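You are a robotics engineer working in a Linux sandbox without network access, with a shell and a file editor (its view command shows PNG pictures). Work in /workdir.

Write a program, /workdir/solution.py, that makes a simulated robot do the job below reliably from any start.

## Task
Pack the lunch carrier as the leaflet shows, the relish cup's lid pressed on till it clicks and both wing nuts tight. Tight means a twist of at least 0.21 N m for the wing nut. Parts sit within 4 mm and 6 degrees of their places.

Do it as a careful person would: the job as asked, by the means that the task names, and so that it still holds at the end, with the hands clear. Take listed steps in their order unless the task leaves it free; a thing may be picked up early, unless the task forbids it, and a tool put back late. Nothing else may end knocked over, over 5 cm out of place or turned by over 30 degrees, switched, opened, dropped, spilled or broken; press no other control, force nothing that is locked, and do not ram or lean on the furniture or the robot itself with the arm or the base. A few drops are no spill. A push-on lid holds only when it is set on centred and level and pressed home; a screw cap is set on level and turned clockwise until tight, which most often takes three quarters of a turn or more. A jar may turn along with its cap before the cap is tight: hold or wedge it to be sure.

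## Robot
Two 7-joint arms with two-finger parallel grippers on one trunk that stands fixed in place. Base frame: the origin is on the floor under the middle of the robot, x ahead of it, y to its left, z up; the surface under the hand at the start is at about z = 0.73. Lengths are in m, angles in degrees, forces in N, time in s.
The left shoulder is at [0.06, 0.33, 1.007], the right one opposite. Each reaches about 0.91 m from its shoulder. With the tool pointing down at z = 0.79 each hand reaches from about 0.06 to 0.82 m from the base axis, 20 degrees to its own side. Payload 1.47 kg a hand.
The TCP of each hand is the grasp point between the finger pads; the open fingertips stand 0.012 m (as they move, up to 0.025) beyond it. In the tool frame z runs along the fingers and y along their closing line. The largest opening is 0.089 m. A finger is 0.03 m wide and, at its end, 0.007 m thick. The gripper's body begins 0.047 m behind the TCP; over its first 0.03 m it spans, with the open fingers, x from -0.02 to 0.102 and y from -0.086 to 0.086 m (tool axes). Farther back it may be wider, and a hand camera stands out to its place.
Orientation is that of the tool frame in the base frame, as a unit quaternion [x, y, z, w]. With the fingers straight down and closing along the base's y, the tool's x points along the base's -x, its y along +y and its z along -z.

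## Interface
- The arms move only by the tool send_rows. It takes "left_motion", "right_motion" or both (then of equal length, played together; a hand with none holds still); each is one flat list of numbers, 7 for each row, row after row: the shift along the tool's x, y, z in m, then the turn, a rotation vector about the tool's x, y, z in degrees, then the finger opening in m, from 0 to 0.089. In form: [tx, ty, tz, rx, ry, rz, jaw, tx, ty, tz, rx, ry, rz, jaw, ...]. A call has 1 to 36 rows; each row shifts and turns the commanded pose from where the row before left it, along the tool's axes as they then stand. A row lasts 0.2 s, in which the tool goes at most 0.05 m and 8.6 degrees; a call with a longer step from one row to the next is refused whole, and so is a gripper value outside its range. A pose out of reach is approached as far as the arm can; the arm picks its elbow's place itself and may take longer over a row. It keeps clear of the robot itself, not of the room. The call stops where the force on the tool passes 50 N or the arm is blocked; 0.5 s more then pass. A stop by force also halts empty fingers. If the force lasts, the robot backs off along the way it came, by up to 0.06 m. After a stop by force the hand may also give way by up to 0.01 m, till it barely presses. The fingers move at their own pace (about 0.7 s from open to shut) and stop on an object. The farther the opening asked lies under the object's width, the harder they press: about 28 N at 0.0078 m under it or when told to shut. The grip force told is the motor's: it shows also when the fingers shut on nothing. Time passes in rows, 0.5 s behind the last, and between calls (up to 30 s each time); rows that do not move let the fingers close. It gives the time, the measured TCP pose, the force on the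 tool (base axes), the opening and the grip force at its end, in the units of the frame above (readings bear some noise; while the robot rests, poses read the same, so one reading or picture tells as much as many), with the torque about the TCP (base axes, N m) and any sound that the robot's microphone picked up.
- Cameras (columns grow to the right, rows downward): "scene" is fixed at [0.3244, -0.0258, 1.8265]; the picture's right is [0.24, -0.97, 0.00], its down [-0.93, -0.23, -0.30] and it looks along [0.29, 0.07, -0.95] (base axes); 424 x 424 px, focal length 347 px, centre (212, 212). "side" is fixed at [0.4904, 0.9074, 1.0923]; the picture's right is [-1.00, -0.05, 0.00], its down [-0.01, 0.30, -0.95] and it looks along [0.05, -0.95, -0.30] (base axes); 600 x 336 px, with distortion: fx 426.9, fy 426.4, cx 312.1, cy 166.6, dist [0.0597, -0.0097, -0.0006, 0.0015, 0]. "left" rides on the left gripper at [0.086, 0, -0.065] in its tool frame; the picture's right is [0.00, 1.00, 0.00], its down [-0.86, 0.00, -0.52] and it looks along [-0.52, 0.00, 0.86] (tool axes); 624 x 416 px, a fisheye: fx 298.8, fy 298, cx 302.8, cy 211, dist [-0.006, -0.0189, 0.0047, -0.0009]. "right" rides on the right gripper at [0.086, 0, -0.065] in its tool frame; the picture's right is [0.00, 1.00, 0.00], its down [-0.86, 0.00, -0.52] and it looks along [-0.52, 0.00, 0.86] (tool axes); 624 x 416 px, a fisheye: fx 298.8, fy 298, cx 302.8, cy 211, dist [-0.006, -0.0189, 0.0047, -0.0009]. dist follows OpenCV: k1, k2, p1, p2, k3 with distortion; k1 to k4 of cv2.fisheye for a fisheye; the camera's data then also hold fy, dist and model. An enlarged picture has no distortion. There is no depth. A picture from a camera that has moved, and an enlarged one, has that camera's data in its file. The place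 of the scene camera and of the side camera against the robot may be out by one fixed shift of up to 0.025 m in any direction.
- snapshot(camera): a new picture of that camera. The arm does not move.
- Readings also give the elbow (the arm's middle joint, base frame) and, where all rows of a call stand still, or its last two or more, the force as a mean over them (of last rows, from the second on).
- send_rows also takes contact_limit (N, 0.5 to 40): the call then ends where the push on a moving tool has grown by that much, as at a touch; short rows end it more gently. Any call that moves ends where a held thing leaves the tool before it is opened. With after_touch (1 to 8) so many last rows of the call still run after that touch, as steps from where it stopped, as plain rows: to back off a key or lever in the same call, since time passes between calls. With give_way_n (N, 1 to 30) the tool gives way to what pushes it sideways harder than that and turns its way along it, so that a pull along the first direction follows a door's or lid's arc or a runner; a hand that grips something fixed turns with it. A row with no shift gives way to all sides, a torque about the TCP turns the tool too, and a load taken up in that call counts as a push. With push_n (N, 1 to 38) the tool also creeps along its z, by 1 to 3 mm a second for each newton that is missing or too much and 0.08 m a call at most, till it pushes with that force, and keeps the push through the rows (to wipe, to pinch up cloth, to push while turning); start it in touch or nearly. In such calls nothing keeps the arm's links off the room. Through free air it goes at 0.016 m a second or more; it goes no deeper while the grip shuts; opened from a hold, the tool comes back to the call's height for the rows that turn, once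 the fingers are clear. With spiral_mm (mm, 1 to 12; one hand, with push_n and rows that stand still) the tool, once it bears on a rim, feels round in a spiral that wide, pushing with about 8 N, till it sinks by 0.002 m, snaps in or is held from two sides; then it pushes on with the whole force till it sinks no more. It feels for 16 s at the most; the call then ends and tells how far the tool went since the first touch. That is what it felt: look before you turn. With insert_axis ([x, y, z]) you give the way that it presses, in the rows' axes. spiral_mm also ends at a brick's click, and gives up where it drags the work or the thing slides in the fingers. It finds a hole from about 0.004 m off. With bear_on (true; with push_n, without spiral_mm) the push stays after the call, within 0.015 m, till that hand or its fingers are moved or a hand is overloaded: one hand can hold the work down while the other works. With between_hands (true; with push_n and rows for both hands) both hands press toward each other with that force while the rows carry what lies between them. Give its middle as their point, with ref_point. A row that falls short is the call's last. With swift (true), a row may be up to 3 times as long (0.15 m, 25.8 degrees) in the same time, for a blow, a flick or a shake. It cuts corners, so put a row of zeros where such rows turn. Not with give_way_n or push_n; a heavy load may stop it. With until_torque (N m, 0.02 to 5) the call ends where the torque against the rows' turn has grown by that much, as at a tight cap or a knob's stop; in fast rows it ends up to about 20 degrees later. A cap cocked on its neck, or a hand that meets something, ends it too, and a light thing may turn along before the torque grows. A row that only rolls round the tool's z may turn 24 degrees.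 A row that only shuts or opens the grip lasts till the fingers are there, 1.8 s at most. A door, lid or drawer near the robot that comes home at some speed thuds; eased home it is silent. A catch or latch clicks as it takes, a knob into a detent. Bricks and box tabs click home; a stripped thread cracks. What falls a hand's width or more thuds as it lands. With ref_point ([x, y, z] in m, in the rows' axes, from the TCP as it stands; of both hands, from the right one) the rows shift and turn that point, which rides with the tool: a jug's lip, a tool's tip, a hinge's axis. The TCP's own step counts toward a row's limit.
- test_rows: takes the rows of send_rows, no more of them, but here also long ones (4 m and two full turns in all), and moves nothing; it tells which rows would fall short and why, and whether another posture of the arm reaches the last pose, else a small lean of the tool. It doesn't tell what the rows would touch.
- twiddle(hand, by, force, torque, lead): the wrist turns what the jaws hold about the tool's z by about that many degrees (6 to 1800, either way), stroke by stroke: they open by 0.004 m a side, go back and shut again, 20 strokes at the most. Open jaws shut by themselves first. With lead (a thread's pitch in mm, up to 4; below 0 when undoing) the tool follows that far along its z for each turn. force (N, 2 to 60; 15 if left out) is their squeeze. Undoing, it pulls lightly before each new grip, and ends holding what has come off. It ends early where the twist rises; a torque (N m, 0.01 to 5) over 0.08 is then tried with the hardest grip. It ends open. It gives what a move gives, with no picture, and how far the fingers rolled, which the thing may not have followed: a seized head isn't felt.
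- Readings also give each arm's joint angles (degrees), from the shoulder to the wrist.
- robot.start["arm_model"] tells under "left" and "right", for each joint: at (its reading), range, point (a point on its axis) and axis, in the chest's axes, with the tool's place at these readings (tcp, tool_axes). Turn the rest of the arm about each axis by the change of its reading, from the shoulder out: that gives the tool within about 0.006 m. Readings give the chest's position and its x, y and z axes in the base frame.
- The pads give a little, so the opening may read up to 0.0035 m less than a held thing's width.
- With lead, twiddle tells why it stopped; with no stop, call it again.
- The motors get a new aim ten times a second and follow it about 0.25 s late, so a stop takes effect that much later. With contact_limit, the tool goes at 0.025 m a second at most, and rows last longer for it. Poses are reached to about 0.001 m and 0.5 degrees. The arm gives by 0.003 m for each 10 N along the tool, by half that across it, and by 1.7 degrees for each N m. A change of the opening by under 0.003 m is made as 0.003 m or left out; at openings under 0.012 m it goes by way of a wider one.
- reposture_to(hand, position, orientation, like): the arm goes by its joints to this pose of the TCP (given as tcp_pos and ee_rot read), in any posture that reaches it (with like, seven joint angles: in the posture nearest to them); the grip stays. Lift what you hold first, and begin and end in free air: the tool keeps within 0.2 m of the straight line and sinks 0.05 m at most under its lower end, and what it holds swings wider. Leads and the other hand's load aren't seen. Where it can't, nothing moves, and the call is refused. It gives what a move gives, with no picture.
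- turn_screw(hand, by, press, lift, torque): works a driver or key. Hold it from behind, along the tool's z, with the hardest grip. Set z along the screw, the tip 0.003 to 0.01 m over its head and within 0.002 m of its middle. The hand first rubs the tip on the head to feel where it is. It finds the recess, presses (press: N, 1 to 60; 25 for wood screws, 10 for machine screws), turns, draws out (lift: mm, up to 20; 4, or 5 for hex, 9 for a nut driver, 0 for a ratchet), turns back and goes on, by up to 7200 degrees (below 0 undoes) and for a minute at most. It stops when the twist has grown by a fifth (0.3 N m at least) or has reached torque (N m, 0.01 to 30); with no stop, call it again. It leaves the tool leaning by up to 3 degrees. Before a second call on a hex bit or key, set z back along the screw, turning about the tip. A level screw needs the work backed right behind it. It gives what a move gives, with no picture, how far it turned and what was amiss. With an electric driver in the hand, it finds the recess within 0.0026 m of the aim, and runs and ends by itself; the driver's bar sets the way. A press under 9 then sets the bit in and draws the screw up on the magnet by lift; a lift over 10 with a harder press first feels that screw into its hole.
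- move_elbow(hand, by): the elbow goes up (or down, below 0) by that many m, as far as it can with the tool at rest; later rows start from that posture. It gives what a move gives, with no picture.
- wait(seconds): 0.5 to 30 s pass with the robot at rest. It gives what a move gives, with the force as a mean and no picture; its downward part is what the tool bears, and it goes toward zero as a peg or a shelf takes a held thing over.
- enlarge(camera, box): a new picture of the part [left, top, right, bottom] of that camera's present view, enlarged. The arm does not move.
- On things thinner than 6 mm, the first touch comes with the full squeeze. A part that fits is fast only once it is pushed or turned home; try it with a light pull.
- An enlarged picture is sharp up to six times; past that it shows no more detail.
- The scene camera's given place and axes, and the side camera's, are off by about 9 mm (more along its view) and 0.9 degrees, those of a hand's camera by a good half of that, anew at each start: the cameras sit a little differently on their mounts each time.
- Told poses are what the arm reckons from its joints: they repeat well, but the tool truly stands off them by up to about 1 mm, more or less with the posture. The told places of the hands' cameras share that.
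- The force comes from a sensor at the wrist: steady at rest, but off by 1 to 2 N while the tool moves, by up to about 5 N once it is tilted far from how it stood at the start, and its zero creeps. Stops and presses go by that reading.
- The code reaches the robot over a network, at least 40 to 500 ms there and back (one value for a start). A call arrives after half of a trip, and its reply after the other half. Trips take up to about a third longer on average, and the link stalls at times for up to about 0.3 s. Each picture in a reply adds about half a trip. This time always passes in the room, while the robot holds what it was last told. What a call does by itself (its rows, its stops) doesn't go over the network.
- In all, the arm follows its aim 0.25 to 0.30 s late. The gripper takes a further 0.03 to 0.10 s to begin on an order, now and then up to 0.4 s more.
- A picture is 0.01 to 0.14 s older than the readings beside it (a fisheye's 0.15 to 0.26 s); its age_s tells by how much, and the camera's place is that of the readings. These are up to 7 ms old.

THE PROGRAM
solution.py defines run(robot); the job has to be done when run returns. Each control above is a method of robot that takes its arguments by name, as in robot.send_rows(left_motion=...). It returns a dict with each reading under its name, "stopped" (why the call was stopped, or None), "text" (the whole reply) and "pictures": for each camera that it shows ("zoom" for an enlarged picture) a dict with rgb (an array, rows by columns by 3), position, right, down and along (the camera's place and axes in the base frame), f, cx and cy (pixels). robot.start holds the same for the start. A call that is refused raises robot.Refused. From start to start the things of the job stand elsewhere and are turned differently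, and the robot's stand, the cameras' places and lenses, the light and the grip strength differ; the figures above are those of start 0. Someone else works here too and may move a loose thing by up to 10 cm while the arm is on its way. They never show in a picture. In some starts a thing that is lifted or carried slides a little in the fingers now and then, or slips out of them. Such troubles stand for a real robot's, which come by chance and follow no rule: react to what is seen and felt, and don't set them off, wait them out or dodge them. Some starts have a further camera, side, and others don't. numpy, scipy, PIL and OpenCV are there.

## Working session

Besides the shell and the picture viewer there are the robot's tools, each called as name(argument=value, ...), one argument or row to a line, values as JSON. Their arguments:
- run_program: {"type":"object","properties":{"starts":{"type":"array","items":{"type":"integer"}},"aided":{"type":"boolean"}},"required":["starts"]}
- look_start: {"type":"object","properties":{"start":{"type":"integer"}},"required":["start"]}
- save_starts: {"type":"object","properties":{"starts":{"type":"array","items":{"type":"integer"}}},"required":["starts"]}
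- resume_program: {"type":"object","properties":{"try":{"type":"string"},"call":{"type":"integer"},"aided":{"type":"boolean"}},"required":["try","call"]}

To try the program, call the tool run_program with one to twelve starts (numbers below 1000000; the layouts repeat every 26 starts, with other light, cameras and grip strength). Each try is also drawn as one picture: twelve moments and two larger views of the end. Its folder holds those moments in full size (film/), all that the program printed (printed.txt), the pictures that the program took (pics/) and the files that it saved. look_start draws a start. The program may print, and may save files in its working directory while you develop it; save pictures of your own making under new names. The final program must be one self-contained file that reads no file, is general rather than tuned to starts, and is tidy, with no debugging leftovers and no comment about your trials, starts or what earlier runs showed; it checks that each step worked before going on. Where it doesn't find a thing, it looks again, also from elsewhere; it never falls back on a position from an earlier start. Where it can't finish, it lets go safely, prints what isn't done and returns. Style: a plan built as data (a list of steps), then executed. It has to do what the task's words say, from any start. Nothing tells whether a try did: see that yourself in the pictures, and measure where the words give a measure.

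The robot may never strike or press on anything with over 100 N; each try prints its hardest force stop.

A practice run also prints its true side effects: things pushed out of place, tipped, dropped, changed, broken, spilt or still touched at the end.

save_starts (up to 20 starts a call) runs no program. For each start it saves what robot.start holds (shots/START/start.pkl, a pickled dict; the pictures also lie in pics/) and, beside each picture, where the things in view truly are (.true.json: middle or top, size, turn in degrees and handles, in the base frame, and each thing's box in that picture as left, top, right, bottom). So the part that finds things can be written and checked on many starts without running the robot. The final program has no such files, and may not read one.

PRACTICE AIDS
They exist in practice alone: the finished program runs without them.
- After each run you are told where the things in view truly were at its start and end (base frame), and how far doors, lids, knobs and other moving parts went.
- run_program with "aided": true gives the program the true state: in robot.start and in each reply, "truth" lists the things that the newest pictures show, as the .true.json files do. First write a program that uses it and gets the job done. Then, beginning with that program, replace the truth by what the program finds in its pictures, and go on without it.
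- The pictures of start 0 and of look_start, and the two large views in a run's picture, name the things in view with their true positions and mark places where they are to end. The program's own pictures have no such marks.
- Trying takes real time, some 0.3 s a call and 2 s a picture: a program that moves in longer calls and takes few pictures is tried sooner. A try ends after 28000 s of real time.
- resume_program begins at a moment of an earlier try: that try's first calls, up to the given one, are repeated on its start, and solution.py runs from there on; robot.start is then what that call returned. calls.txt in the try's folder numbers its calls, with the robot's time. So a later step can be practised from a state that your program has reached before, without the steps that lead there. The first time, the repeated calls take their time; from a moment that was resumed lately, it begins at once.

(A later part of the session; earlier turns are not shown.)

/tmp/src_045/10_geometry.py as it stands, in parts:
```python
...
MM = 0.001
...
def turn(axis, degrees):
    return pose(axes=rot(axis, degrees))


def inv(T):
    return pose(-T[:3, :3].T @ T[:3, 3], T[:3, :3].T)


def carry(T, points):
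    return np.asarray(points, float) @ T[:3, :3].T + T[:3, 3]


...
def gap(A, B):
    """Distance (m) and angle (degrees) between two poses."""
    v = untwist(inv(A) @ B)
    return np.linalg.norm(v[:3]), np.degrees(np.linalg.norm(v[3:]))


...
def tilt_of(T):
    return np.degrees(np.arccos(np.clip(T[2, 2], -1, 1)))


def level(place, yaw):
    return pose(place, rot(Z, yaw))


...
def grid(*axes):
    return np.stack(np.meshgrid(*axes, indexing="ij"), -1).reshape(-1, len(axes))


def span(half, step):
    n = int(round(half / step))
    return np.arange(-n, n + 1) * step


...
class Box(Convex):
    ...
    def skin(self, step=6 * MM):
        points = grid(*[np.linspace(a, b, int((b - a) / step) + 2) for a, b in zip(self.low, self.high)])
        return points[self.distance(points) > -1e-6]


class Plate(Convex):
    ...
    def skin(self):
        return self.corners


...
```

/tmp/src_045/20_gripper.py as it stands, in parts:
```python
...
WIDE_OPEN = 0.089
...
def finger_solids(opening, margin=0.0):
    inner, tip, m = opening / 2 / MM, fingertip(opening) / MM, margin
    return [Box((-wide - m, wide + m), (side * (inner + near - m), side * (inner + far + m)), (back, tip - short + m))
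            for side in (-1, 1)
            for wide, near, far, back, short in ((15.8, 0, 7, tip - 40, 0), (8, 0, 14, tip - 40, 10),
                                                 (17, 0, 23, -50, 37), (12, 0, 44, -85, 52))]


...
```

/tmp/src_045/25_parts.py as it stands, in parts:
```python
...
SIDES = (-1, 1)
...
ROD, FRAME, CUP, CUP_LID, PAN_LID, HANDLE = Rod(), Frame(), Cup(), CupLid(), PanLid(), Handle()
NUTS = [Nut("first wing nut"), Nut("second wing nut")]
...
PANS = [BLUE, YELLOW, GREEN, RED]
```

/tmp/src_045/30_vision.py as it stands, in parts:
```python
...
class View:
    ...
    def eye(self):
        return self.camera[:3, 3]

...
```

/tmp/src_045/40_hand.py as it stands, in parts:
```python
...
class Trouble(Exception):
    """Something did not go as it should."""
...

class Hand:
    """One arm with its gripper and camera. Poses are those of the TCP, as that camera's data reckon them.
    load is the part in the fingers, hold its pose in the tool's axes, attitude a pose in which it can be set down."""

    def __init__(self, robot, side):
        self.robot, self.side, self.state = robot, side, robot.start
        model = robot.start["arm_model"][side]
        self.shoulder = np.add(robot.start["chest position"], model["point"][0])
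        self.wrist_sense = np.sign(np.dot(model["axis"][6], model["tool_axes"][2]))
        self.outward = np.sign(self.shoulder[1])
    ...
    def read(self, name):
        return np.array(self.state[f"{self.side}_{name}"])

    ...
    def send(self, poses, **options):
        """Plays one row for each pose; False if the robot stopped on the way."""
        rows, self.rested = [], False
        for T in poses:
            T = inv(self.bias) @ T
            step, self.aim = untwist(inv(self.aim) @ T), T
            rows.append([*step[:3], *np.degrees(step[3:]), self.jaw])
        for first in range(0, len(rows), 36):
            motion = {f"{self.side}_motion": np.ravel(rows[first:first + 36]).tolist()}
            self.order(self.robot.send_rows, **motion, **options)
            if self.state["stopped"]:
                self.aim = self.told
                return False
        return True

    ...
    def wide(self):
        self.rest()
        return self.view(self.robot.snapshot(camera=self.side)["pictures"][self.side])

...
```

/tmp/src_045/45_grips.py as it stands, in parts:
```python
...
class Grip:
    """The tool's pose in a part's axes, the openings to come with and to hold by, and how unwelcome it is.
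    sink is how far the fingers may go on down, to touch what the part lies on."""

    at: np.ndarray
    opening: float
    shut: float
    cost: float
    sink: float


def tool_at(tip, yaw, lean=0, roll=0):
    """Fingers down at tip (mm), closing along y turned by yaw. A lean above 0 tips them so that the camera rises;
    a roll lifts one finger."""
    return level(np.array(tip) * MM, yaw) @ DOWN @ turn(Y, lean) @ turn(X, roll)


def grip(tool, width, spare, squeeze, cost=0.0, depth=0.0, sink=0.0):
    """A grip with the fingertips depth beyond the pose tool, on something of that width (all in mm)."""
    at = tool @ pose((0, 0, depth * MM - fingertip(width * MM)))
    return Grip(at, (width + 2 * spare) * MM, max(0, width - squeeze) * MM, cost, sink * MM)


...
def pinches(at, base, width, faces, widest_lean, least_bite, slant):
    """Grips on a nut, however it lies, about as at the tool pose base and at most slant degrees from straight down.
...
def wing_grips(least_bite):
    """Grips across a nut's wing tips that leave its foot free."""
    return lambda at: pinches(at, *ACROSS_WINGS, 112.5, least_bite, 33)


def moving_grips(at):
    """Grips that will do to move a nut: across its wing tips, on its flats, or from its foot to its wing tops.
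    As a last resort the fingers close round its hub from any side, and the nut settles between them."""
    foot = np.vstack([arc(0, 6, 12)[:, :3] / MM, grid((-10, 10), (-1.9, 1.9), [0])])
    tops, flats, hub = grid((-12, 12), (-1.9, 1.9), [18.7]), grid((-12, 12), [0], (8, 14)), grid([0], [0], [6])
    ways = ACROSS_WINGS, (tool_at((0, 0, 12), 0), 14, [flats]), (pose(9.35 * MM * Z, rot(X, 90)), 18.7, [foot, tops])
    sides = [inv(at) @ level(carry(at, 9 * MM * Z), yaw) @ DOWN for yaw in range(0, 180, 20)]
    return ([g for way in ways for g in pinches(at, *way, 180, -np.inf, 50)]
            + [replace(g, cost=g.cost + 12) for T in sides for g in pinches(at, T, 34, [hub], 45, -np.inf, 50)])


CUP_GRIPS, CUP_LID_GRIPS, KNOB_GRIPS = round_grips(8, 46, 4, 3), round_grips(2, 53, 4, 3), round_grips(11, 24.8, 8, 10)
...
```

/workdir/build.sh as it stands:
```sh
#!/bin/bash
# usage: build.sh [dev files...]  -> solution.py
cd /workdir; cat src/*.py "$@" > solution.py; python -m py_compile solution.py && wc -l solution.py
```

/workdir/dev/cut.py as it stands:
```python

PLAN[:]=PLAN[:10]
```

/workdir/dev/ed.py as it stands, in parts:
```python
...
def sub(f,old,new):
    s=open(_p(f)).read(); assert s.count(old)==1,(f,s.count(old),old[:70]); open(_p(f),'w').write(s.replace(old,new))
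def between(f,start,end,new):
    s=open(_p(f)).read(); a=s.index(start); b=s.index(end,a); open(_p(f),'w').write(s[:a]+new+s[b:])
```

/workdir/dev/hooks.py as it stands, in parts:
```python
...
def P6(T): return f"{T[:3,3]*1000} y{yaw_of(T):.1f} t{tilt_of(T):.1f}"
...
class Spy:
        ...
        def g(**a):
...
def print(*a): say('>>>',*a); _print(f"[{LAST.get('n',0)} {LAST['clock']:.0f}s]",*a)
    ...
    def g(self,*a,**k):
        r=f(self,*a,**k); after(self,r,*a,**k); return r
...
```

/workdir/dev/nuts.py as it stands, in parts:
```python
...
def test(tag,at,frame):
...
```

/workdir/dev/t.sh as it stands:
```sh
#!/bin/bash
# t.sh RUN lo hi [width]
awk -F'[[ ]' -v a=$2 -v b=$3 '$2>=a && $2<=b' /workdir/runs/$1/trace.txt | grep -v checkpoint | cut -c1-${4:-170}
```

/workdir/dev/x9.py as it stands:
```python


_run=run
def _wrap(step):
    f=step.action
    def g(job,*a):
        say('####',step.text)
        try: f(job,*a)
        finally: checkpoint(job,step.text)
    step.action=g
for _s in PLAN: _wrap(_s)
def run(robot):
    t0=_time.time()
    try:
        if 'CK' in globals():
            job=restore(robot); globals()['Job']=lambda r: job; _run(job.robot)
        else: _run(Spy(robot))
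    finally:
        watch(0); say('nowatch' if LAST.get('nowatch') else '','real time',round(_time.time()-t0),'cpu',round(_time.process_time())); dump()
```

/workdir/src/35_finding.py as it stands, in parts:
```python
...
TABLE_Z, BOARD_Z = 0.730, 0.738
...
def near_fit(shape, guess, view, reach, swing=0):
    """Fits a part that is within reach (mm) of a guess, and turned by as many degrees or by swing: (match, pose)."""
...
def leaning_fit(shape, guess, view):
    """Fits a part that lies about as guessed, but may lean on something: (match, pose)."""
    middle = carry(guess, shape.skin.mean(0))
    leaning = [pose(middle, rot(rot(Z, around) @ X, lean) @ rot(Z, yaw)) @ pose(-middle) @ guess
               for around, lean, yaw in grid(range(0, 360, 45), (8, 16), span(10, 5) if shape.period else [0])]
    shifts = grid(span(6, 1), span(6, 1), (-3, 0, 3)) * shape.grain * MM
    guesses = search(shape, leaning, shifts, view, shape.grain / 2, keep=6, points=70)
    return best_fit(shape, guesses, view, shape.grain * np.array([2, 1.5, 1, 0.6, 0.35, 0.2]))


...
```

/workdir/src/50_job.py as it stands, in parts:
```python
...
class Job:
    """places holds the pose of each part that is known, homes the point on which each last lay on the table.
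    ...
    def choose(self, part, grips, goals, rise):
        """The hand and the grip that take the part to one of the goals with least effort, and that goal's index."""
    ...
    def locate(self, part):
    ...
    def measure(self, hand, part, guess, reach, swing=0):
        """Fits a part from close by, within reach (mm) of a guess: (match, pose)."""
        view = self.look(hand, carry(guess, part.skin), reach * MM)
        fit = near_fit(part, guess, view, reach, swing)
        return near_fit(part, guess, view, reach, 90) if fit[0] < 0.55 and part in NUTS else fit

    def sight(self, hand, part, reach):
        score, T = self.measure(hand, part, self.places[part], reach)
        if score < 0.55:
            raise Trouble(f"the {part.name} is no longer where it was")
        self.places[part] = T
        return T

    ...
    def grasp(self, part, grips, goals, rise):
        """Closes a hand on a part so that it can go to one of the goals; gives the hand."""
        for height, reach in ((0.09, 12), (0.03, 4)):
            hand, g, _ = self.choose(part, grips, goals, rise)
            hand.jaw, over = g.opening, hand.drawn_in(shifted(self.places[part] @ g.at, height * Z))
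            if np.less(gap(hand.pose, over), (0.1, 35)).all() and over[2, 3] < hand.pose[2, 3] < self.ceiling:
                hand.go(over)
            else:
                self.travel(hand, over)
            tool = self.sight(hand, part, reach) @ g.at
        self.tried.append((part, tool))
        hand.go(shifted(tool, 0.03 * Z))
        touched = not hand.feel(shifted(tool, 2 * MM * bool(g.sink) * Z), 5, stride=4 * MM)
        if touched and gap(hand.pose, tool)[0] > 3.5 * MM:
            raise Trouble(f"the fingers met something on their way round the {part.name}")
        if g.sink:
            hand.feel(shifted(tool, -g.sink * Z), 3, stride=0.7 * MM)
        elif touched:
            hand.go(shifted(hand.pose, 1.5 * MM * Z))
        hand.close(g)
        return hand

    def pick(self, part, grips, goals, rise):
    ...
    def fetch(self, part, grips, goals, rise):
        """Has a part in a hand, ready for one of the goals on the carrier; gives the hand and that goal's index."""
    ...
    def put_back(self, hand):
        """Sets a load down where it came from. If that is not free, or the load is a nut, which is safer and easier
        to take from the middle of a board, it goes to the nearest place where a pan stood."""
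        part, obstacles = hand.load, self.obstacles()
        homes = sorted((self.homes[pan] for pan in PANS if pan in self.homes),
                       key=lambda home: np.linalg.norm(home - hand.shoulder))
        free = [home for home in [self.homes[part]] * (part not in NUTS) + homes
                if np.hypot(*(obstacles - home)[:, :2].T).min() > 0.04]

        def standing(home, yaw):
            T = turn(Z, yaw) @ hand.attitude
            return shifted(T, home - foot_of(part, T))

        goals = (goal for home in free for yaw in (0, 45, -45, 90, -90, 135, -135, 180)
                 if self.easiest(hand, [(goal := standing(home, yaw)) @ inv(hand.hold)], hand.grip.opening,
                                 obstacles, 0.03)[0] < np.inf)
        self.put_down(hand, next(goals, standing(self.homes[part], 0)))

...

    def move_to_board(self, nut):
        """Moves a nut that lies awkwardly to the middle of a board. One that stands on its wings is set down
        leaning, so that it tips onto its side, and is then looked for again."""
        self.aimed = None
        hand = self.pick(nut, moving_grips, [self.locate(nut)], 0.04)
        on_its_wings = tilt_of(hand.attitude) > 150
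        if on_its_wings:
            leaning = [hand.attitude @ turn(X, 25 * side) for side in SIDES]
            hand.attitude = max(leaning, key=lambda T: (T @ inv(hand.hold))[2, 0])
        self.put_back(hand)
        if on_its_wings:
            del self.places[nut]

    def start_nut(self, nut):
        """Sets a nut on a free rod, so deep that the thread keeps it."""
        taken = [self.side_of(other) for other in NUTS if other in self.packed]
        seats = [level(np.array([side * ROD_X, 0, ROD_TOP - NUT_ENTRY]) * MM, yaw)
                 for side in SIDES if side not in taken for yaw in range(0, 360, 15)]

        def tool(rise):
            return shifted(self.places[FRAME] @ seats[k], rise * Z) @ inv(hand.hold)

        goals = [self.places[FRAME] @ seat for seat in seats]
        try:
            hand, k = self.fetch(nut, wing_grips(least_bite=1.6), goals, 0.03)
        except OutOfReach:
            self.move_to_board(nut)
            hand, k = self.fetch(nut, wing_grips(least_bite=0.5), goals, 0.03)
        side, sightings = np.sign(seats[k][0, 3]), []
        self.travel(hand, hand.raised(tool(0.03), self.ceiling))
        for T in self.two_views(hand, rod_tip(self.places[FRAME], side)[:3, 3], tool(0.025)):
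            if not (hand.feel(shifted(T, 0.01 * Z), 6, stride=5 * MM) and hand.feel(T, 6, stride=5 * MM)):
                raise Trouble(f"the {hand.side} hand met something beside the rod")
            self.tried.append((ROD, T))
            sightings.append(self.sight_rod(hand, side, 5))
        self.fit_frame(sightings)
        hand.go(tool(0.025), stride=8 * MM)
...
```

View /tmp/m.png

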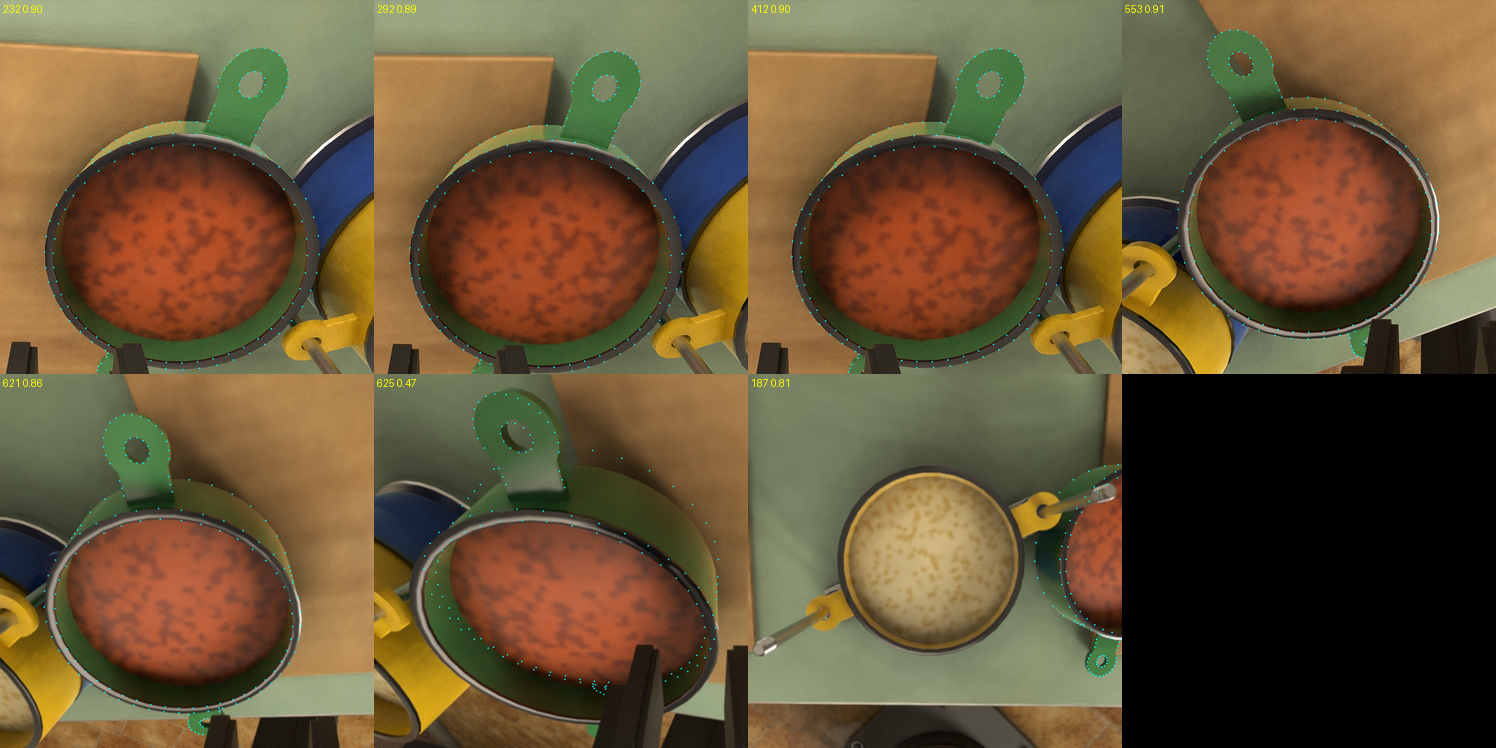

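```bash
cd /workdir; grep -h ">>>" runs/03[0-9]_*/trace.txt runs/04[0-3]_*/trace.txt | sed 's/.*>>> //; s/row [0-9]*/row N/; s/(left hand)//; s/(right hand)//; s/left /L /g; s/right /L /g; s/first/N/g; s/second/N/g; s/blue\|yellow\|green\|red/C/g' | cut -c1-150 | sort | uniq -c | sort -rn | head -50
python - <<'E'
exec(open('/workdir/dev/ed.py').read())
sub('35_finding.py','''grid(range(0, 360, 45), (8, 16), span(10, 5) if shape.period else [0])]
    shifts = grid(span(6, 1), span(6, 1), (-3, 0, 3)) * shape.grain * MM
''','''grid(range(0, 360, 45), (8, 16, 25), span(10, 5) if shape.period else [0])]
    shifts = grid(span(6, 1), span(6, 1), (-3, 0, 3, 6)) * shape.grain * MM
''')
sub('50_job.py','''        fit = near_fit(part, guess, view, reach, swing)
        return near_fit(part, guess, view, reach, 90) if fit[0] < 0.55 and part in NUTS else fit
''','''        fit = near_fit(part, guess, view, reach, swing)
        if fit[0] < 0.55 and part in NUTS:
            fit = near_fit(part, guess, view, reach, 90)
        dropped = part in self.homes and part in self.places and guess[2, 3] < BOARD_Z + 0.04
        if fit[0] < 0.7 and dropped and (leaning := leaning_fit(part, guess, view))[0] > max(0.65, fit[0] + 0.08):
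            return leaning
        return fit
''')
sub('40_hand.py','''class Hand:
''','''class Hindered(Trouble):
    """Something lies in the way of the fingers."""


class Hand:
''')
sub('50_job.py','''        if touched and gap(hand.pose, tool)[0] > 3.5 * MM:
            raise Trouble(''','''        if touched and gap(hand.pose, tool)[0] > 3.5 * MM:
            raise Hindered(''')
sub('45_grips.py','''def moving_grips(at):
''','''def scooping_grips(at):
    """Grips that close from wide open, just over the boards, round a nut and whatever lies against it."""
    middle = np.r_[carry(at, 9 * MM * Z)[:2], BOARD_Z + 2 * MM] / MM
    return [grip(inv(at) @ tool_at(middle, yaw), 14, 35, 14, cost=25) for yaw in range(0, 360, 30)]


def moving_grips(at):
''')
sub('45_grips.py','''for g in pinches(at, T, 34, [hub], 45, -np.inf, 50)])
''','''for g in pinches(at, T, 34, [hub], 45, -np.inf, 50)]
            + scooping_grips(at))
''')
between('50_job.py','    def move_to_board(self, nut):','    def start_nut(self, nut):','''    def move_to_board(self, nut, grips):
        """Moves a nut to the middle of a board. One that stands on its wings is set down leaning, so that it tips
        onto its side, and is then looked for again."""
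        self.aimed = None
        hand = self.pick(nut, grips, [self.locate(nut)], 0.04)
        on_its_wings = tilt_of(hand.attitude) > 150
        if on_its_wings:
            leaning = [hand.attitude @ turn(X, 25 * side) for side in SIDES]
            hand.attitude = max(leaning, key=lambda T: (T @ inv(hand.hold))[2, 0])
        self.put_back(hand)
        if on_its_wings:
            del self.places[nut]

    def fetch_nut(self, nut, goals):
        """Like fetch, but first moves a nut that lies awkwardly."""
        try:
            return self.fetch(nut, wing_grips(least_bite=1.6), goals, 0.03)
        except OutOfReach:
            self.move_to_board(nut, moving_grips)
            return self.fetch(nut, wing_grips(least_bite=0.5), goals, 0.03)

''')
sub('50_job.py','''        goals = [self.places[FRAME] @ seat for seat in seats]
        try:
            hand, k = self.fetch(nut, wing_grips(least_bite=1.6), goals, 0.03)
        except OutOfReach:
            self.move_to_board(nut)
            hand, k = self.fetch(nut, wing_grips(least_bite=0.5), goals, 0.03)
''','''        try:
            hand, k = self.fetch_nut(nut, [self.places[FRAME] @ seat for seat in seats])
        except Hindered:
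            if self.places[nut][2, 3] < BOARD_Z + 0.04 and sum(part is nut for part, _ in self.tried) > 1:
                self.move_to_board(nut, scooping_grips)
            raise
''')
sub('50_job.py','''        homes = sorted((self.homes[pan] for pan in PANS if pan in self.homes),
                       key=lambda home: np.linalg.norm(home - hand.shoulder))
''','''        homes = sorted((home for pan, home in self.homes.items()
                        if pan in PANS and np.linalg.norm(home - self.homes[part]) > 0.05),
                       key=lambda home: np.linalg.norm(home - hand.shoulder))
''')
sub('50_job.py','''it goes to the nearest place where a pan stood."""''','''it goes to the nearest other place where a pan stood."""''')
E
cat dev/ed.py; grep -n "def start_nut" -A18 src/50_job.py; grep -c "def start_nut" src/50_job.py; awk '{print $1,$2,$4}' runs/045_start157/calls.txt | awk '$1>445 && $1<505' | tr '\n' ';' | sed 's/send_rows/S/g; s/enlarge/E/g; s/snapshot/P/g; s/wait/w/g'; ls runs/043_start157 | grep ck_
```

```text
     57 The carrier is packed and both wing nuts are tight.
     17 Could not look over the table and find the frame: the carrier is nowhere to be seen.
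     15 Could not set the N wing nut on the other rod: the N wing nut is no longer where it was.
     14 Could not set the N wing nut on a rod: there is no free way to take the N wing nut.
     10 Could not set the lid on the relish cup: the relish cup lid is no longer where it was.
      9 Could not set the pan lid on the C pan: the pan lid is no longer where it was.
      9 Could not set the N wing nut on the other rod: the L arm was stopped: stopped in row N : the held thing L the tool; the commanded pose is now the meas
      8 Could not thread the C pan on the rods: there is no free way to take the C pan.
      8 Could not thread the C pan on the rods: the L arm was stopped: stopped in row N : the held thing L the tool; the commanded pose is now the measuC one.
      8 Could not thread the C pan on the rods: the C pan is nowhere to be seen.
      8 Could not centre the relish cup in the C pan: the L hand finds no place to look from.
      6 Could not set the N wing nut on a rod: the L arm was stopped: stopped in row N : the held thing L the tool; the commanded pose is now the measuC one.
      5 Could not thread the C pan on the rods: the C pan does not go over the rods.
      4 Not done: set the N wing nut on the other rod; spin the N wing nut down; tighten the N wing nut; tighten the N wing nut.
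      4 Could not set the relish cup in the C pan: the relish cup is no longer where it was.
      4 Could not set the pan lid on the C pan: the L arm was stopped: stopped in row N : the held thing L the tool; the commanded pose is now the measuC one.
      4 Could not set the lid on the relish cup: the L arm was stopped: stopped in row N : the held thing L the tool; the commanded pose is now the measuC one
      4 Could not set the N wing nut on the other rod: a rod is not where it was.
      3 Could not tighten the N wing nut: the N wing nut is no longer where it was.
      3 Could not thread the handle on the rods: the handle does not go over the rods.
      3 Could not thread the C pan on the rods: the L hand gets no hold of the C pan.
      3 Could not thread the C pan on the rods: the C pan does not go down to its seat.
      3 Could not set the pan lid on the C pan: the pan lid does not go down to its seat.
      3 Could not set the pan lid on the C pan: the C pan is no longer where it was.
      2 Not done: set the N wing nut on a rod; spin the N wing nut down; set the N wing nut on the other rod; spin the N wing nut down; tighten the N wing nut
      2 Could not thread the handle on the rods: the L arm was stopped: stopped in row N : the held thing L the tool; the commanded pose is now the measuC one
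      2 Could not set the lid on the relish cup: the relish cup lid is not in the fingers as it was.
      2 Could not set the N wing nut on the other rod: there is no free way to take the N wing nut.
      2 Could not set the N wing nut on the other rod: the L hand met something beside the rod.
      2 Could not set the N wing nut on the other rod: the L hand gets no hold of the N wing nut.
      2 Could not set the N wing nut on a rod: the N wing nut is not in the fingers as it was.
      2 Could not set the N wing nut on a rod: the L hand gets no hold of the N wing nut.
      2 Could not set the N wing nut on a rod: a rod is not where it was.
      1 Not done: tighten the N wing nut; tighten the N wing nut.
      1 Not done: thread the C pan on the rods; thread the C pan on the rods; thread the C pan on the rods; set the relish cup in the C pan; set the lid on th
      1 Not done: thread the C pan on the rods.
      1 Not done: set the pan lid on the C pan; thread the handle on the rods; set the N wing nut on a rod; spin the N wing nut down; set the N wing nut on th
      1 Not done: set the lid on the relish cup; press the relish cup's lid home; set the pan lid on the C pan; thread the handle on the rods; set the N wing 
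      1 Not done: centre the relish cup in the C pan; set the pan lid on the C pan; thread the handle on the rods; set the N wing nut on a rod; spin the N win
      1 Could not tighten the N wing nut: the N wing nut turns on without getting tight.
      1 Could not thread the handle on the rods: the handle is no longer where it was.
      1 Could not thread the handle on the rods: the handle does not sit as it should.
      1 Could not thread the C pan on the rods: the C pan is not in the fingers as it was.
      1 Could not thread the C pan on the rods: the C pan is no longer where it was.
      1 Could not spin the N wing nut down: the carrier is nowhere to be seen.
      1 Could not spin the N wing nut down: the N wing nut does not come down on the handle.
      1 Could not set the relish cup in the C pan: the L arm was stopped: stopped in row N : the held thing L the tool; the commanded pose is now the measuC o
      1 Could not set the lid on the relish cup: the relish cup lid does not sit as it should.
      1 Could not set the N wing nut on the other rod: the N wing nut is not in the fingers as it was.
      1 Could not set the N wing nut on the other rod: the N wing nut does not sit as it should.
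import os
def _p(f): return os.path.join('/workdir/src',f)
def sub(f,old,new):
    s=open(_p(f)).read(); assert s.count(old)==1,(f,s.count(old),old[:70]); open(_p(f),'w').write(s.replace(old,new))
def between(f,start,end,new):
    s=open(_p(f)).read(); a=s.index(start); b=s.index(end,a); open(_p(f),'w').write(s[:a]+new+s[b:])
650:    def start_nut(self, nut):
651-        """Sets a nut on a free rod, so deep that the thread keeps it."""
652-        taken = [self.side_of(other) for other in NUTS if other in self.packed]
653-        seats = [level(np.array([side * ROD_X, 0, ROD_TOP - NUT_ENTRY]) * MM, yaw)
654-                 for side in SIDES if side not in taken for yaw in range(0, 360, 15)]
655-
656-        def tool(rise):
657-            return shifted(self.places[FRAME] @ seats[k], rise * Z) @ inv(hand.hold)
658-
659-        try:
660-            hand, k = self.fetch_nut(nut, [self.places[FRAME] @ seat for seat in seats])
661-        except Hindered:
662-            if self.places[nut][2, 3] < BOARD_Z + 0.04 and sum(part is nut for part, _ in self.tried) > 1:
663-                self.move_to_board(nut, scooping_grips)
664-            raise
665-        side, sightings = np.sign(seats[k][0, 3]), []
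666-        self.travel(hand, hand.raised(tool(0.03), self.ceiling))
667-        for T in self.two_views(hand, rod_tip(self.places[FRAME], side)[:3, 3], tool(0.025)):
668-            if not (hand.feel(shifted(T, 0.01 * Z), 6, stride=5 * MM) and hand.feel(T, 6, stride=5 * MM)):
1
446 842.8 E;447 846.3 S;448 847.6 w;449 849.0 w;450 849.3 E;451 851.0 S;452 853.4 S;453 855.6 S;454 856.9 S;455 859.2 S;456 861.5 S;457 862.8 w;458 864.2 w;459 867.3 S;460 875.1 S;461 876.2 S;462 879.3 S;463 880.4 S;464 881.8 w;465 882.1 P;466 885.4 S;467 886.5 S;468 889.8 S;469 891.0 S;470 892.3 w;471 893.7 w;472 894.0 P;473 898.3 S;474 899.4 S;475 900.7 w;476 901.1 P;477 902.0 E;478 907.4 S;479 908.6 S;480 909.9 w;481 910.3 P;482 910.9 E;483 913.1 E;484 915.1 E;485 917.1 E;486 919.2 E;487 921.5 E;488 923.6 E;489 925.9 E;490 928.0 E;491 930.2 E;492 935.2 S;493 936.4 S;494 939.7 S;495 940.8 S;496 942.2 w;497 942.6 P;498 943.2 E;499 945.3 E;500 947.4 E;501 949.7 E;502 951.6 E;503 953.8 E;504 955.9 E;ck_1036.txt
ck_1054.txt
ck_1097.txt
ck_1115.txt
ck_1161.txt
ck_1180.txt
ck_120.txt
ck_1223.txt
ck_1242.txt
ck_166.txt
ck_209.txt
ck_24.txt
ck_256.txt
ck_289.txt
ck_320.txt
ck_336.txt
ck_341.txt
ck_374.txt
ck_423.txt
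ck_473.txt
ck_499.txt
ck_51.txt
ck_588.txt
ck_69.txt
ck_744.txt
ck_787.txt
ck_805.txt
ck_848.txt
ck_867.txt
ck_909.txt
ck_929.txt
ck_974.txt
ck_993.txt
```

```bash
cd /workdir; cat > dev/ckfix.py <<'E'

_restore=restore
def restore(robot):
    real=dict(robot.start); job=_restore(robot); job.robot.n=LAST['n']=AT
    for h in job.hands:
        h.state=real; h.aim=h.told; h.load=None; h.rested=False; h.jaw=WIDE_OPEN
    job.out=[job.hands[1]]; job.found=[]; job.aimed=None
    job.tried.append((NUTS[0],np.eye(4)))
    return job
E
printf 'AT=480\nPLAN[:]=PLAN[:12]+PLAN[13:14]\n' > /tmp/cut.py
./build.sh dev/hooks.py runs/043_start157/ck_423.txt dev/ckfix.py /tmp/cut.py dev/x9.py; grep -n "checkpoint" runs/043_start157/trace.txt | head -16
cat > /tmp/t5.py <<'E'
__name__='x'
exec(open('/workdir/dev/nuts.py').read())
nut=NUTS[0]; frame=level((.572,.123,.73),71.5)
at=level((.745,-.271,.738),-118)@nut.fallen[0][1]
job=Job(r); job.places={FRAME:frame,nut:at}
t=time.time(); h,g,k=job.choose(nut,scooping_grips,[at],0.04); print(h.side,P6(at@g.at),g.opening,g.shut,time.time()-t)
for o in(.084,.06,.04,.014,0): print(o,carry(at@g.at,np.vstack([s.skin() for s in finger_solids(o)]))[:,2].min())
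test('x',at,frame)
E
python /tmp/t5.py
```

```text
2247 solution.py
6:[24 59s] checkpoint look over the table and find the frame 24
21:[51 114s] checkpoint thread the blue pan on the rods 51
29:[69 156s] checkpoint look over the table and find the frame 69
51:[120 264s] checkpoint thread the blue pan on the rods 120
73:[166 350s] checkpoint thread the yellow pan on the rods 166
95:[209 430s] checkpoint thread the green pan on the rods 209
117:[256 513s] checkpoint thread the red pan on the rods 256
133:[289 576s] checkpoint set the relish cup in the red pan 289
149:[320 633s] checkpoint set the lid on the relish cup 320
157:[336 660s] checkpoint press the relish cup's lid home 336
161:[341 666s] checkpoint centre the relish cup in the red pan 341
177:[374 727s] checkpoint set the pan lid on the red pan 374
199:[423 813s] checkpoint thread the handle on the rods 423
224:[473 917s] checkpoint set the first wing nut on a rod 473
231:[499 949s] checkpoint look over the table and find the frame 499
270:[588 1120s] checkpoint set the first wing nut on a rod 588
right [ 745.44 -271.23  764.47] y90.00 t180.0 0.084 0.0 0.022272586822509766
0.084 0.7510423498814246
0.06 0.7441755388518225
0.04 0.7410989067807695
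0.014 0.7399999999999505
0 0.7406920395937847
x [ 753.39 -275.46  745.  ] y-118.00 t90.0 roll 0 low 738.2 | direct right bite 4.8 lean 8 cost 0.2 1.4s
```

resume_program(
  try="045_start157",
  call=480,
)

```text
start 157: the program ran to its end; ended at 1528 s after 317 calls; force stops 0; side effects: none; picture: runs/046_start157/film.png
truly, at the start (base frame, m): carrier frame middle [0.572, 0.125, 0.83], turned -107.0 degrees; blue lunch pan middle [0.518, -0.248, 0.759], turned 20.0 degrees; yellow lunch pan middle [0.529, 0.549, 0.759], turned 152.0 degrees; green lunch pan middle [0.568, -0.062, 0.759], turned -174.0 degrees; red lunch pan middle [0.507, 0.347, 0.759], turned -35.0 degrees; relish cup middle [0.741, 0.366, 0.75], turned -91.0 degrees; lunch pan lid middle [0.741, 0.481, 0.751], turned -91.0 degrees; carrier handle middle [0.735, -0.11, 0.778], turned -90.0 degrees; relish cup lid middle [0.739, 0.284, 0.744], turned -91.0 degrees; wing nut middle [0.754, -0.254, 0.745], turned -122.0 degrees; wing nut middle [0.784, -0.19, 0.745], turned 141.0 degrees; parts board middle [0.63, -0.165, 0.734], turned -90.0 degrees; parts board middle [0.636, 0.403, 0.734], turned -91.0 degrees
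truly, at the end (base frame, m): carrier frame middle [0.571, 0.125, 0.83], turned -106.0 degrees; blue lunch pan middle [0.571, 0.123, 0.757], turned -106.0 degrees; yellow lunch pan middle [0.572, 0.124, 0.795], turned 74.0 degrees; green lunch pan middle [0.572, 0.124, 0.833], turned -106.0 degrees; red lunch pan middle [0.571, 0.124, 0.871], turned -106.0 degrees; relish cup middle [0.571, 0.124, 0.871], turned 151.0 degrees; lunch pan lid middle [0.571, 0.124, 0.9], turned 169.0 degrees; carrier handle middle [0.572, 0.124, 0.925], turned -106.0 degrees; relish cup lid middle [0.571, 0.124, 0.88], turned -72.0 degrees; wing nut middle [0.551, 0.054, 0.935], turned 178.0 degrees; wing nut middle [0.592, 0.196, 0.935], turned -17.0 degrees; parts board middle [0.636, 0.403, 0.734], turned -91.0 degrees
truly, parts that move: second towel arm turns from 0 (shut) to 122 (open) degrees: 77 at the start, 77 to 77 on the way, 77 at the end; third towel arm turns from 0 (shut) to 122 (open) degrees: 117 at the start, 117 to 117 on the way, 117 at the end
[570 1074s] Could not set the first wing nut on a rod: the first wing nut is no longer where it was.
[616 1167s] Could not set the first wing nut on a rod: the first wing nut is no longer where it was.
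[797 1528s] The carrier is packed and both wing nuts are tight.
```

```bash
cd /workdir; dev/t.sh 046_start157 480 800 190 | head -120
```

```text
[480 0s] #### look over the table and find the frame
[487 921s] survey l (0.62, 0.29)  known 9
[493 932s] survey r (0.62, 0.29)  known 9
[497 939s] follow pan lid [572.1 124.4 887.1] y179.9 t1.3 q0.55 frame [572.4 124.9 729.5] y73.4 t0.0
[498 939s] follow handle [572.8 123.  884.6] y73.5 t0.6 q0.79 frame [572.4 122.2 729.5] y73.3 t0.0
[498 939s] #### set the first wing nut on a rod
[512 948s] survey r (0.62, 0.29) second wing nut:0.09 known 9
[528 976s] survey l (0.62, 0.29) second wing nut:0.40 known 9
[542 999s] survey l (0.62, 0.08) second wing nut:0.40 known 9
[555 1030s] survey r (0.62, 0.08) second wing nut:0.37 known 10
[555 1030s] == first wing nut right grip [-5.8 17.9 20. ] y-90.0 t90.0 at [ 761.2 -261.7  744.3] y-121.1 t91.2
[560 1055s] sight first wing nut [ 759.6 -261.5  744.4] y-121.4 t90.1 q0.62
[560 1055s] == first wing nut right grip [-4.2 19.9 20. ] y-90.0 t90.0 at [ 759.6 -261.5  744.4] y-121.4 t90.1
[564 1061s] sight first wing nut [ 759.8 -261.8  744.1] y-121.4 t89.2 q0.66
[566 1066s] feel False tool [ 742.7 -252.5  778. ] y148.6 t174.2 F [-0.1  0.8  0.6]
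[566 1066s] == first wing nut right grip [-6.1 19.3  9.3] y-162.1 t90.8 at [ 759.8 -261.8  744.1] y-121.4 t89.2
[570 1074s] >>> Could not set the first wing nut on a rod: the first wing nut is no longer where it was.
[570 1074s] #### look over the table and find the frame
[577 1092s] survey l (0.62, 0.29)  known 9
[583 1104s] survey r (0.62, 0.29)  known 9
[587 1111s] follow pan lid [572.1 124.4 887.2] y179.9 t0.8 q0.54 frame [572.3 125.  729.5] y73.3 t0.0
[588 1111s] follow handle [572.6 123.1 884.7] y73.5 t0.6 q0.77 frame [572.2 122.3 729.5] y73.3 t0.0
[588 1111s] #### set the first wing nut on a rod
[600 1121s] survey r (0.62, 0.29) second wing nut:0.14 known 10
[600 1121s] == first wing nut right grip [-4.2 20.  20. ] y-90.0 t90.0 at [ 760.7 -262.7  745.8] y-120.5 t90.3
[605 1147s] sight first wing nut [ 758.9 -262.9  744.6] y-120.6 t90.1 q0.61
[605 1147s] == first wing nut right grip [-4.3 20.2 20. ] y-90.0 t90.0 at [ 758.9 -262.9  744.6] y-120.6 t90.1
[609 1153s] sight first wing nut [ 758.9 -262.9  744.2] y-120.6 t89.3 q0.68
[611 1157s] feel False tool [ 741.5 -254.1  778.3] y149.6 t174.3 F [0.  1.1 1.2]
[611 1157s] == first wing nut right grip [-6.1 19.2  9.2] y-161.9 t90.7 at [ 758.9 -262.9  744.2] y-120.6 t89.3
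[616 1167s] >>> Could not set the first wing nut on a rod: the first wing nut is no longer where it was.
[616 1167s] #### look over the table and find the frame
[623 1184s] survey l (0.62, 0.29)  known 9
[629 1195s] survey r (0.62, 0.29)  known 9
[633 1202s] follow pan lid [572.1 124.4 887.1] y179.9 t1.3 q0.52 frame [572.4 125.  729.5] y73.3 t0.0
[634 1202s] follow handle [572.4 123.3 884.5] y73.3 t0.7 q0.74 frame [572.  122.5 729.5] y73.1 t0.0
[634 1202s] #### set the first wing nut on a rod
[647 1212s] survey r (0.62, 0.29) second wing nut:0.20 known 10
[647 1212s] == first wing nut right grip [-3.4 29.7 11.4] y7.5 t96.0 at [ 760.9 -265.   740.5] y-121.8 t92.1
[652 1243s] sight first wing nut [ 758.9 -264.7  743.2] y-120.8 t92.3 q0.70
[652 1243s] == first wing nut right grip [-3.1 23.5 11.8] y7.5 t96.0 at [ 758.9 -264.7  743.2] y-120.8 t92.3
[655 1248s] sight first wing nut [ 758.9 -265.1  744.8] y-121.1 t91.7 q0.69
[657 1253s] feel True tool [ 746.9 -261.3  769.4] y-120.9 t168.1 F [-0.1  0.5  0.5]
[658 1256s] feel False tool [ 747.  -261.1  767.6] y-120.9 t168.3 F [-0.5  0.4  0.9]
[659 1257s] closed r [ 746.9 -261.1  767.5] y-120.9 t168.3 lag [0.1 0.1 0.1] F [-0.1  0.5  0.6] M [-0.09  0.03 -0.01] jaw 19.5 26.2
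[660 1259s] feel True load [ 758.6 -265.4  769.3] y-120.9 t91.7 F [-0.3  0.2  0.5]
[665 1270s] hold vs plan [-0.1 -0.2  0.2 -1.6  0.4 -0.6] q0.86 jaw 19.5 25.6
[667 1276s] feel False load [ 521.  -226.2  744.5] y-31.0 t92.0 F [-0.5  0.3  1. ]
[669 1279s] put down at [ 521.2 -227.2  745.3] y-31.1 t91.7
[669 1279s] == first wing nut right grip [-4.3 21.3 17.3] y-90.0 t82.7 at [ 521.  -226.2  744.5] y-31.0 t92.0
[674 1292s] sight first wing nut [ 521.9 -226.1  744.4] y-32.0 t90.1 q0.80
[674 1292s] == first wing nut right grip [-4.3 20.2 20. ] y90.0 t90.0 at [ 521.9 -226.1  744.4] y-32.0 t90.1
[679 1301s] sight first wing nut [ 521.7 -226.4  744.8] y-31.9 t90.4 q0.76
[681 1305s] feel True tool [ 513.2 -244.7  767.1] y57.9 t173.9 F [0.  0.7 0.7]
[682 1308s] feel False tool [ 513.7 -244.8  765.1] y57.9 t173.9 F [-0.5  1.   1.1]
[683 1309s] closed r [ 514.  -245.1  765.5] y57.9 t174.0 lag [-0.1  0.4 -0.4] F [0.4 0.1 1.5] M [-0.13 -0.06  0.01] jaw 32.0 25.8
[684 1311s] feel True load [ 521.  -226.4  769.2] y-31.9 t90.3 F [-0.3  0.8  0.3]
[686 1313s] hold vs plan [-0.1  0.  -0.1 -0.   0.1  2.7] q0.78 jaw 32.0 26.0
[690 1332s] feel True load [520.4  21.6 975.2] y178.2 t0.1 F [-0.2  0.6  0.6]
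[691 1334s] feel True load [520.1  21.5 965.9] y178.5 t0.1 F [-0.1  0.5  0.6]
[693 1335s] rod [549.7  51.5 929.7] was [550.6  51.7 929.5] elev -16 q0.71
[694 1341s] feel True load [580.4  81.7 990.8] y177.9 t0.2 F [-0.3  0.6  0.4]
[695 1342s] feel True load [580.2  81.6 980. ] y178.0 t0.3 F [-0.4  0.7  0.5]
[698 1345s] rod [550.6  52.  930. ] was [550.6  51.7 929.5] elev -15 q0.57
[698 1345s] frame [571.7 123.5 730.1] y72.9 t0.0 miss 0.07
[703 1352s] hold vs plan [-0.1  0.  -0.  -0.1  0.1  2.9] q0.82 jaw 32.0 26.4
[710 1364s] lined [0.1 0.2 0.6] asked [ 0.7  0.8 -0.5]
[711 1367s] feel False load [549.9  53.2 925.5] y177.5 t0.3 F [0.1 0.4 1.3]
[717 1374s] sight first wing nut [550.1  53.4 925.9] y176.6 t0.8 q0.68
[717 1374s] #### set the second wing nut on the other rod
[725 1389s] survey r (0.62, 0.29) second wing nut:0.68 known 11
[725 1389s] == second wing nut right grip [-0.  16.  29.6] y90.0 t157.5 at [ 773.9 -233.5  737.6] y42.7 t0.6
[730 1406s] sight second wing nut [ 771.8 -233.7  737.5] y43.3 t0.6 q0.83
[730 1406s] == second wing nut right grip [-0.  15.8 29.2] y90.0 t157.5 at [ 771.8 -233.7  737.5] y43.3 t0.6
[733 1411s] sight second wing nut [ 771.9 -234.1  737.5] y42.4 t0.7 q0.85
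[735 1415s] feel True tool [ 761.9 -221.1  768.4] y132.7 t158.3 F [0.  0.6 0.4]
[736 1418s] feel False tool [ 762.4 -220.9  766. ] y132.7 t158.2 F [-0.6  0.4  1.4]
[737 1420s] closed r [ 762.2 -221.   766.8] y132.8 t158.3 lag [-0.2 -0.2 -0.8] F [0.  1.3 3.1] M [-0.04 -0.01 -0.01] jaw 32.0 26.1
[738 1422s] feel True load [ 771.2 -235.1  762.5] y42.4 t0.7 F [0.  0.6 0. ]
[741 1425s] hold vs plan [ 0.  -0.5  0.1 -0.1 -0.1 -0.1] q0.88 jaw 32.0 25.7
[745 1444s] feel True load [563.9 224.7 959.3] y162.7 t0.1 F [0.  0.7 0.5]
[746 1445s] feel True load [563.9 224.8 948.7] y162.7 t0.1 F [-0.2  0.5  0.5]
[748 1446s] rod [592.2 195.5 929.9] was [593.5 194.2 930.1] elev 33 q0.66
[749 1451s] feel True load [624.1 195.  958.2] y162.7 t0.1 F [-0.2  0.9  0.5]
[750 1453s] feel True load [624.7 195.  948.4] y162.7 t0.1 F [-0.1  0.7  0.7]
[753 1456s] rod [592.2 195.4 930. ] was [593.5 194.2 930.1] elev 31 q0.64
[753 1456s] frame [570.9 124.6 730. ] y73.3 t0.0 miss 0.01
[757 1461s] hold vs plan [-0.  -0.3  0.2 -0.2 -0.3  1.1] q0.84 jaw 32.0 26.0
[764 1472s] lined [-0.4  0.2  0. ] asked [-0.8 -0.5  1.2]
[765 1475s] feel False load [591.8 195.3 928.8] y163.2 t0.2 F [-0.2  0.4  0.6]
[773 1486s] lined [-0.   0.  -0.3] asked [-0.1 -0.6 -0.5]
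[774 1489s] feel False load [592.  195.3 929. ] y163.1 t0.2 F [-0.4  0.4  0.6]
[780 1497s] lined [ 0.3 -0.1  0.7] asked [0. 0. 0.]
[781 1500s] feel False load [593.3 195.7 930.2] y163.5 t0.4 F [-0.2  0.6  1.5]
[789 1511s] lined [-0.   0.   0.1] asked [-0.4 -0.1 -0.1]
[790 1514s] feel False load [591.4 195.5 925.9] y163.5 t0.1 F [-0.2  1.   1.5]
[795 1520s] sight second wing nut [591.7 195.9 924.9] y162.9 t0.5 q0.83
[797 1528s] >>> The carrier is packed and both wing nuts are tight.
[797 1528s]  real time 999 cpu 101
```

```bash
cd /workdir; python - <<'E'
exec(open('/workdir/dev/ed.py').read())
sub('45_grips.py','''    sink is how far the fingers may go on down, to touch what the part lies on."""
''','''    sink is how far the fingers may go on down, to touch what the part lies on.
    A roomy grip comes so wide open that it needs no closer look at the part."""
''')
sub('45_grips.py','''    sink: float

''','''    sink: float
    roomy: bool = False

''')
sub('45_grips.py','''    return [grip(inv(at) @ tool_at(middle, yaw), 14, 35, 14, cost=25) for yaw in range(0, 360, 30)]
''','''    return [replace(grip(inv(at) @ tool_at(middle, yaw), 14, 35, 14, cost=25), roomy=True) for yaw in range(0, 360, 30)]
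''')
sub('50_job.py','''            tool = self.sight(hand, part, reach) @ g.at
''','''            tool = (self.places[part] if g.roomy else self.sight(hand, part, reach)) @ g.at
''')
E
awk 'length>120' src/*.py; printf 'AT=480\nPLAN[:]=PLAN[:12]\n' > /tmp/cut.py
./build.sh dev/hooks.py runs/043_start157/ck_423.txt dev/ckfix.py /tmp/cut.py dev/x9.py
```

```text
2249 solution.py
```

resume_program(
  try="045_start157",
  call=480,
)

```text
start 157: the program ran to its end; ended at 1120 s after 104 calls; force stops 0; side effects: none; picture: runs/047_start157/film.png
truly, at the start (base frame, m): carrier frame middle [0.572, 0.125, 0.83], turned -107.0 degrees; blue lunch pan middle [0.518, -0.248, 0.759], turned 20.0 degrees; yellow lunch pan middle [0.529, 0.549, 0.759], turned 152.0 degrees; green lunch pan middle [0.568, -0.062, 0.759], turned -174.0 degrees; red lunch pan middle [0.507, 0.347, 0.759], turned -35.0 degrees; relish cup middle [0.741, 0.366, 0.75], turned -91.0 degrees; lunch pan lid middle [0.741, 0.481, 0.751], turned -91.0 degrees; carrier handle middle [0.735, -0.11, 0.778], turned -90.0 degrees; relish cup lid middle [0.739, 0.284, 0.744], turned -91.0 degrees; wing nut middle [0.754, -0.254, 0.745], turned -122.0 degrees; wing nut middle [0.784, -0.19, 0.745], turned 141.0 degrees; parts board middle [0.63, -0.165, 0.734], turned -90.0 degrees; parts board middle [0.636, 0.403, 0.734], turned -91.0 degrees
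truly, at the end (base frame, m): carrier frame middle [0.571, 0.124, 0.83], turned -106.0 degrees; blue lunch pan middle [0.571, 0.123, 0.757], turned -106.0 degrees; yellow lunch pan middle [0.572, 0.124, 0.795], turned 74.0 degrees; green lunch pan middle [0.572, 0.124, 0.833], turned -106.0 degrees; red lunch pan middle [0.571, 0.124, 0.871], turned -106.0 degrees; relish cup middle [0.571, 0.123, 0.871], turned 151.0 degrees; lunch pan lid middle [0.572, 0.124, 0.9], turned 169.0 degrees; carrier handle middle [0.572, 0.123, 0.925], turned -106.0 degrees; relish cup lid middle [0.571, 0.123, 0.88], turned -72.0 degrees; wing nut middle [0.55, 0.053, 0.935], turned 178.0 degrees; wing nut middle [0.777, -0.235, 0.747], turned -136.0 degrees; parts board middle [0.636, 0.403, 0.734], turned -91.0 degrees
truly, parts that move: second towel arm turns from 0 (shut) to 122 (open) degrees: 77 at the start, 77 to 77 on the way, 77 at the end
[584 1120s] The carrier is packed and both wing nuts are tight.
```

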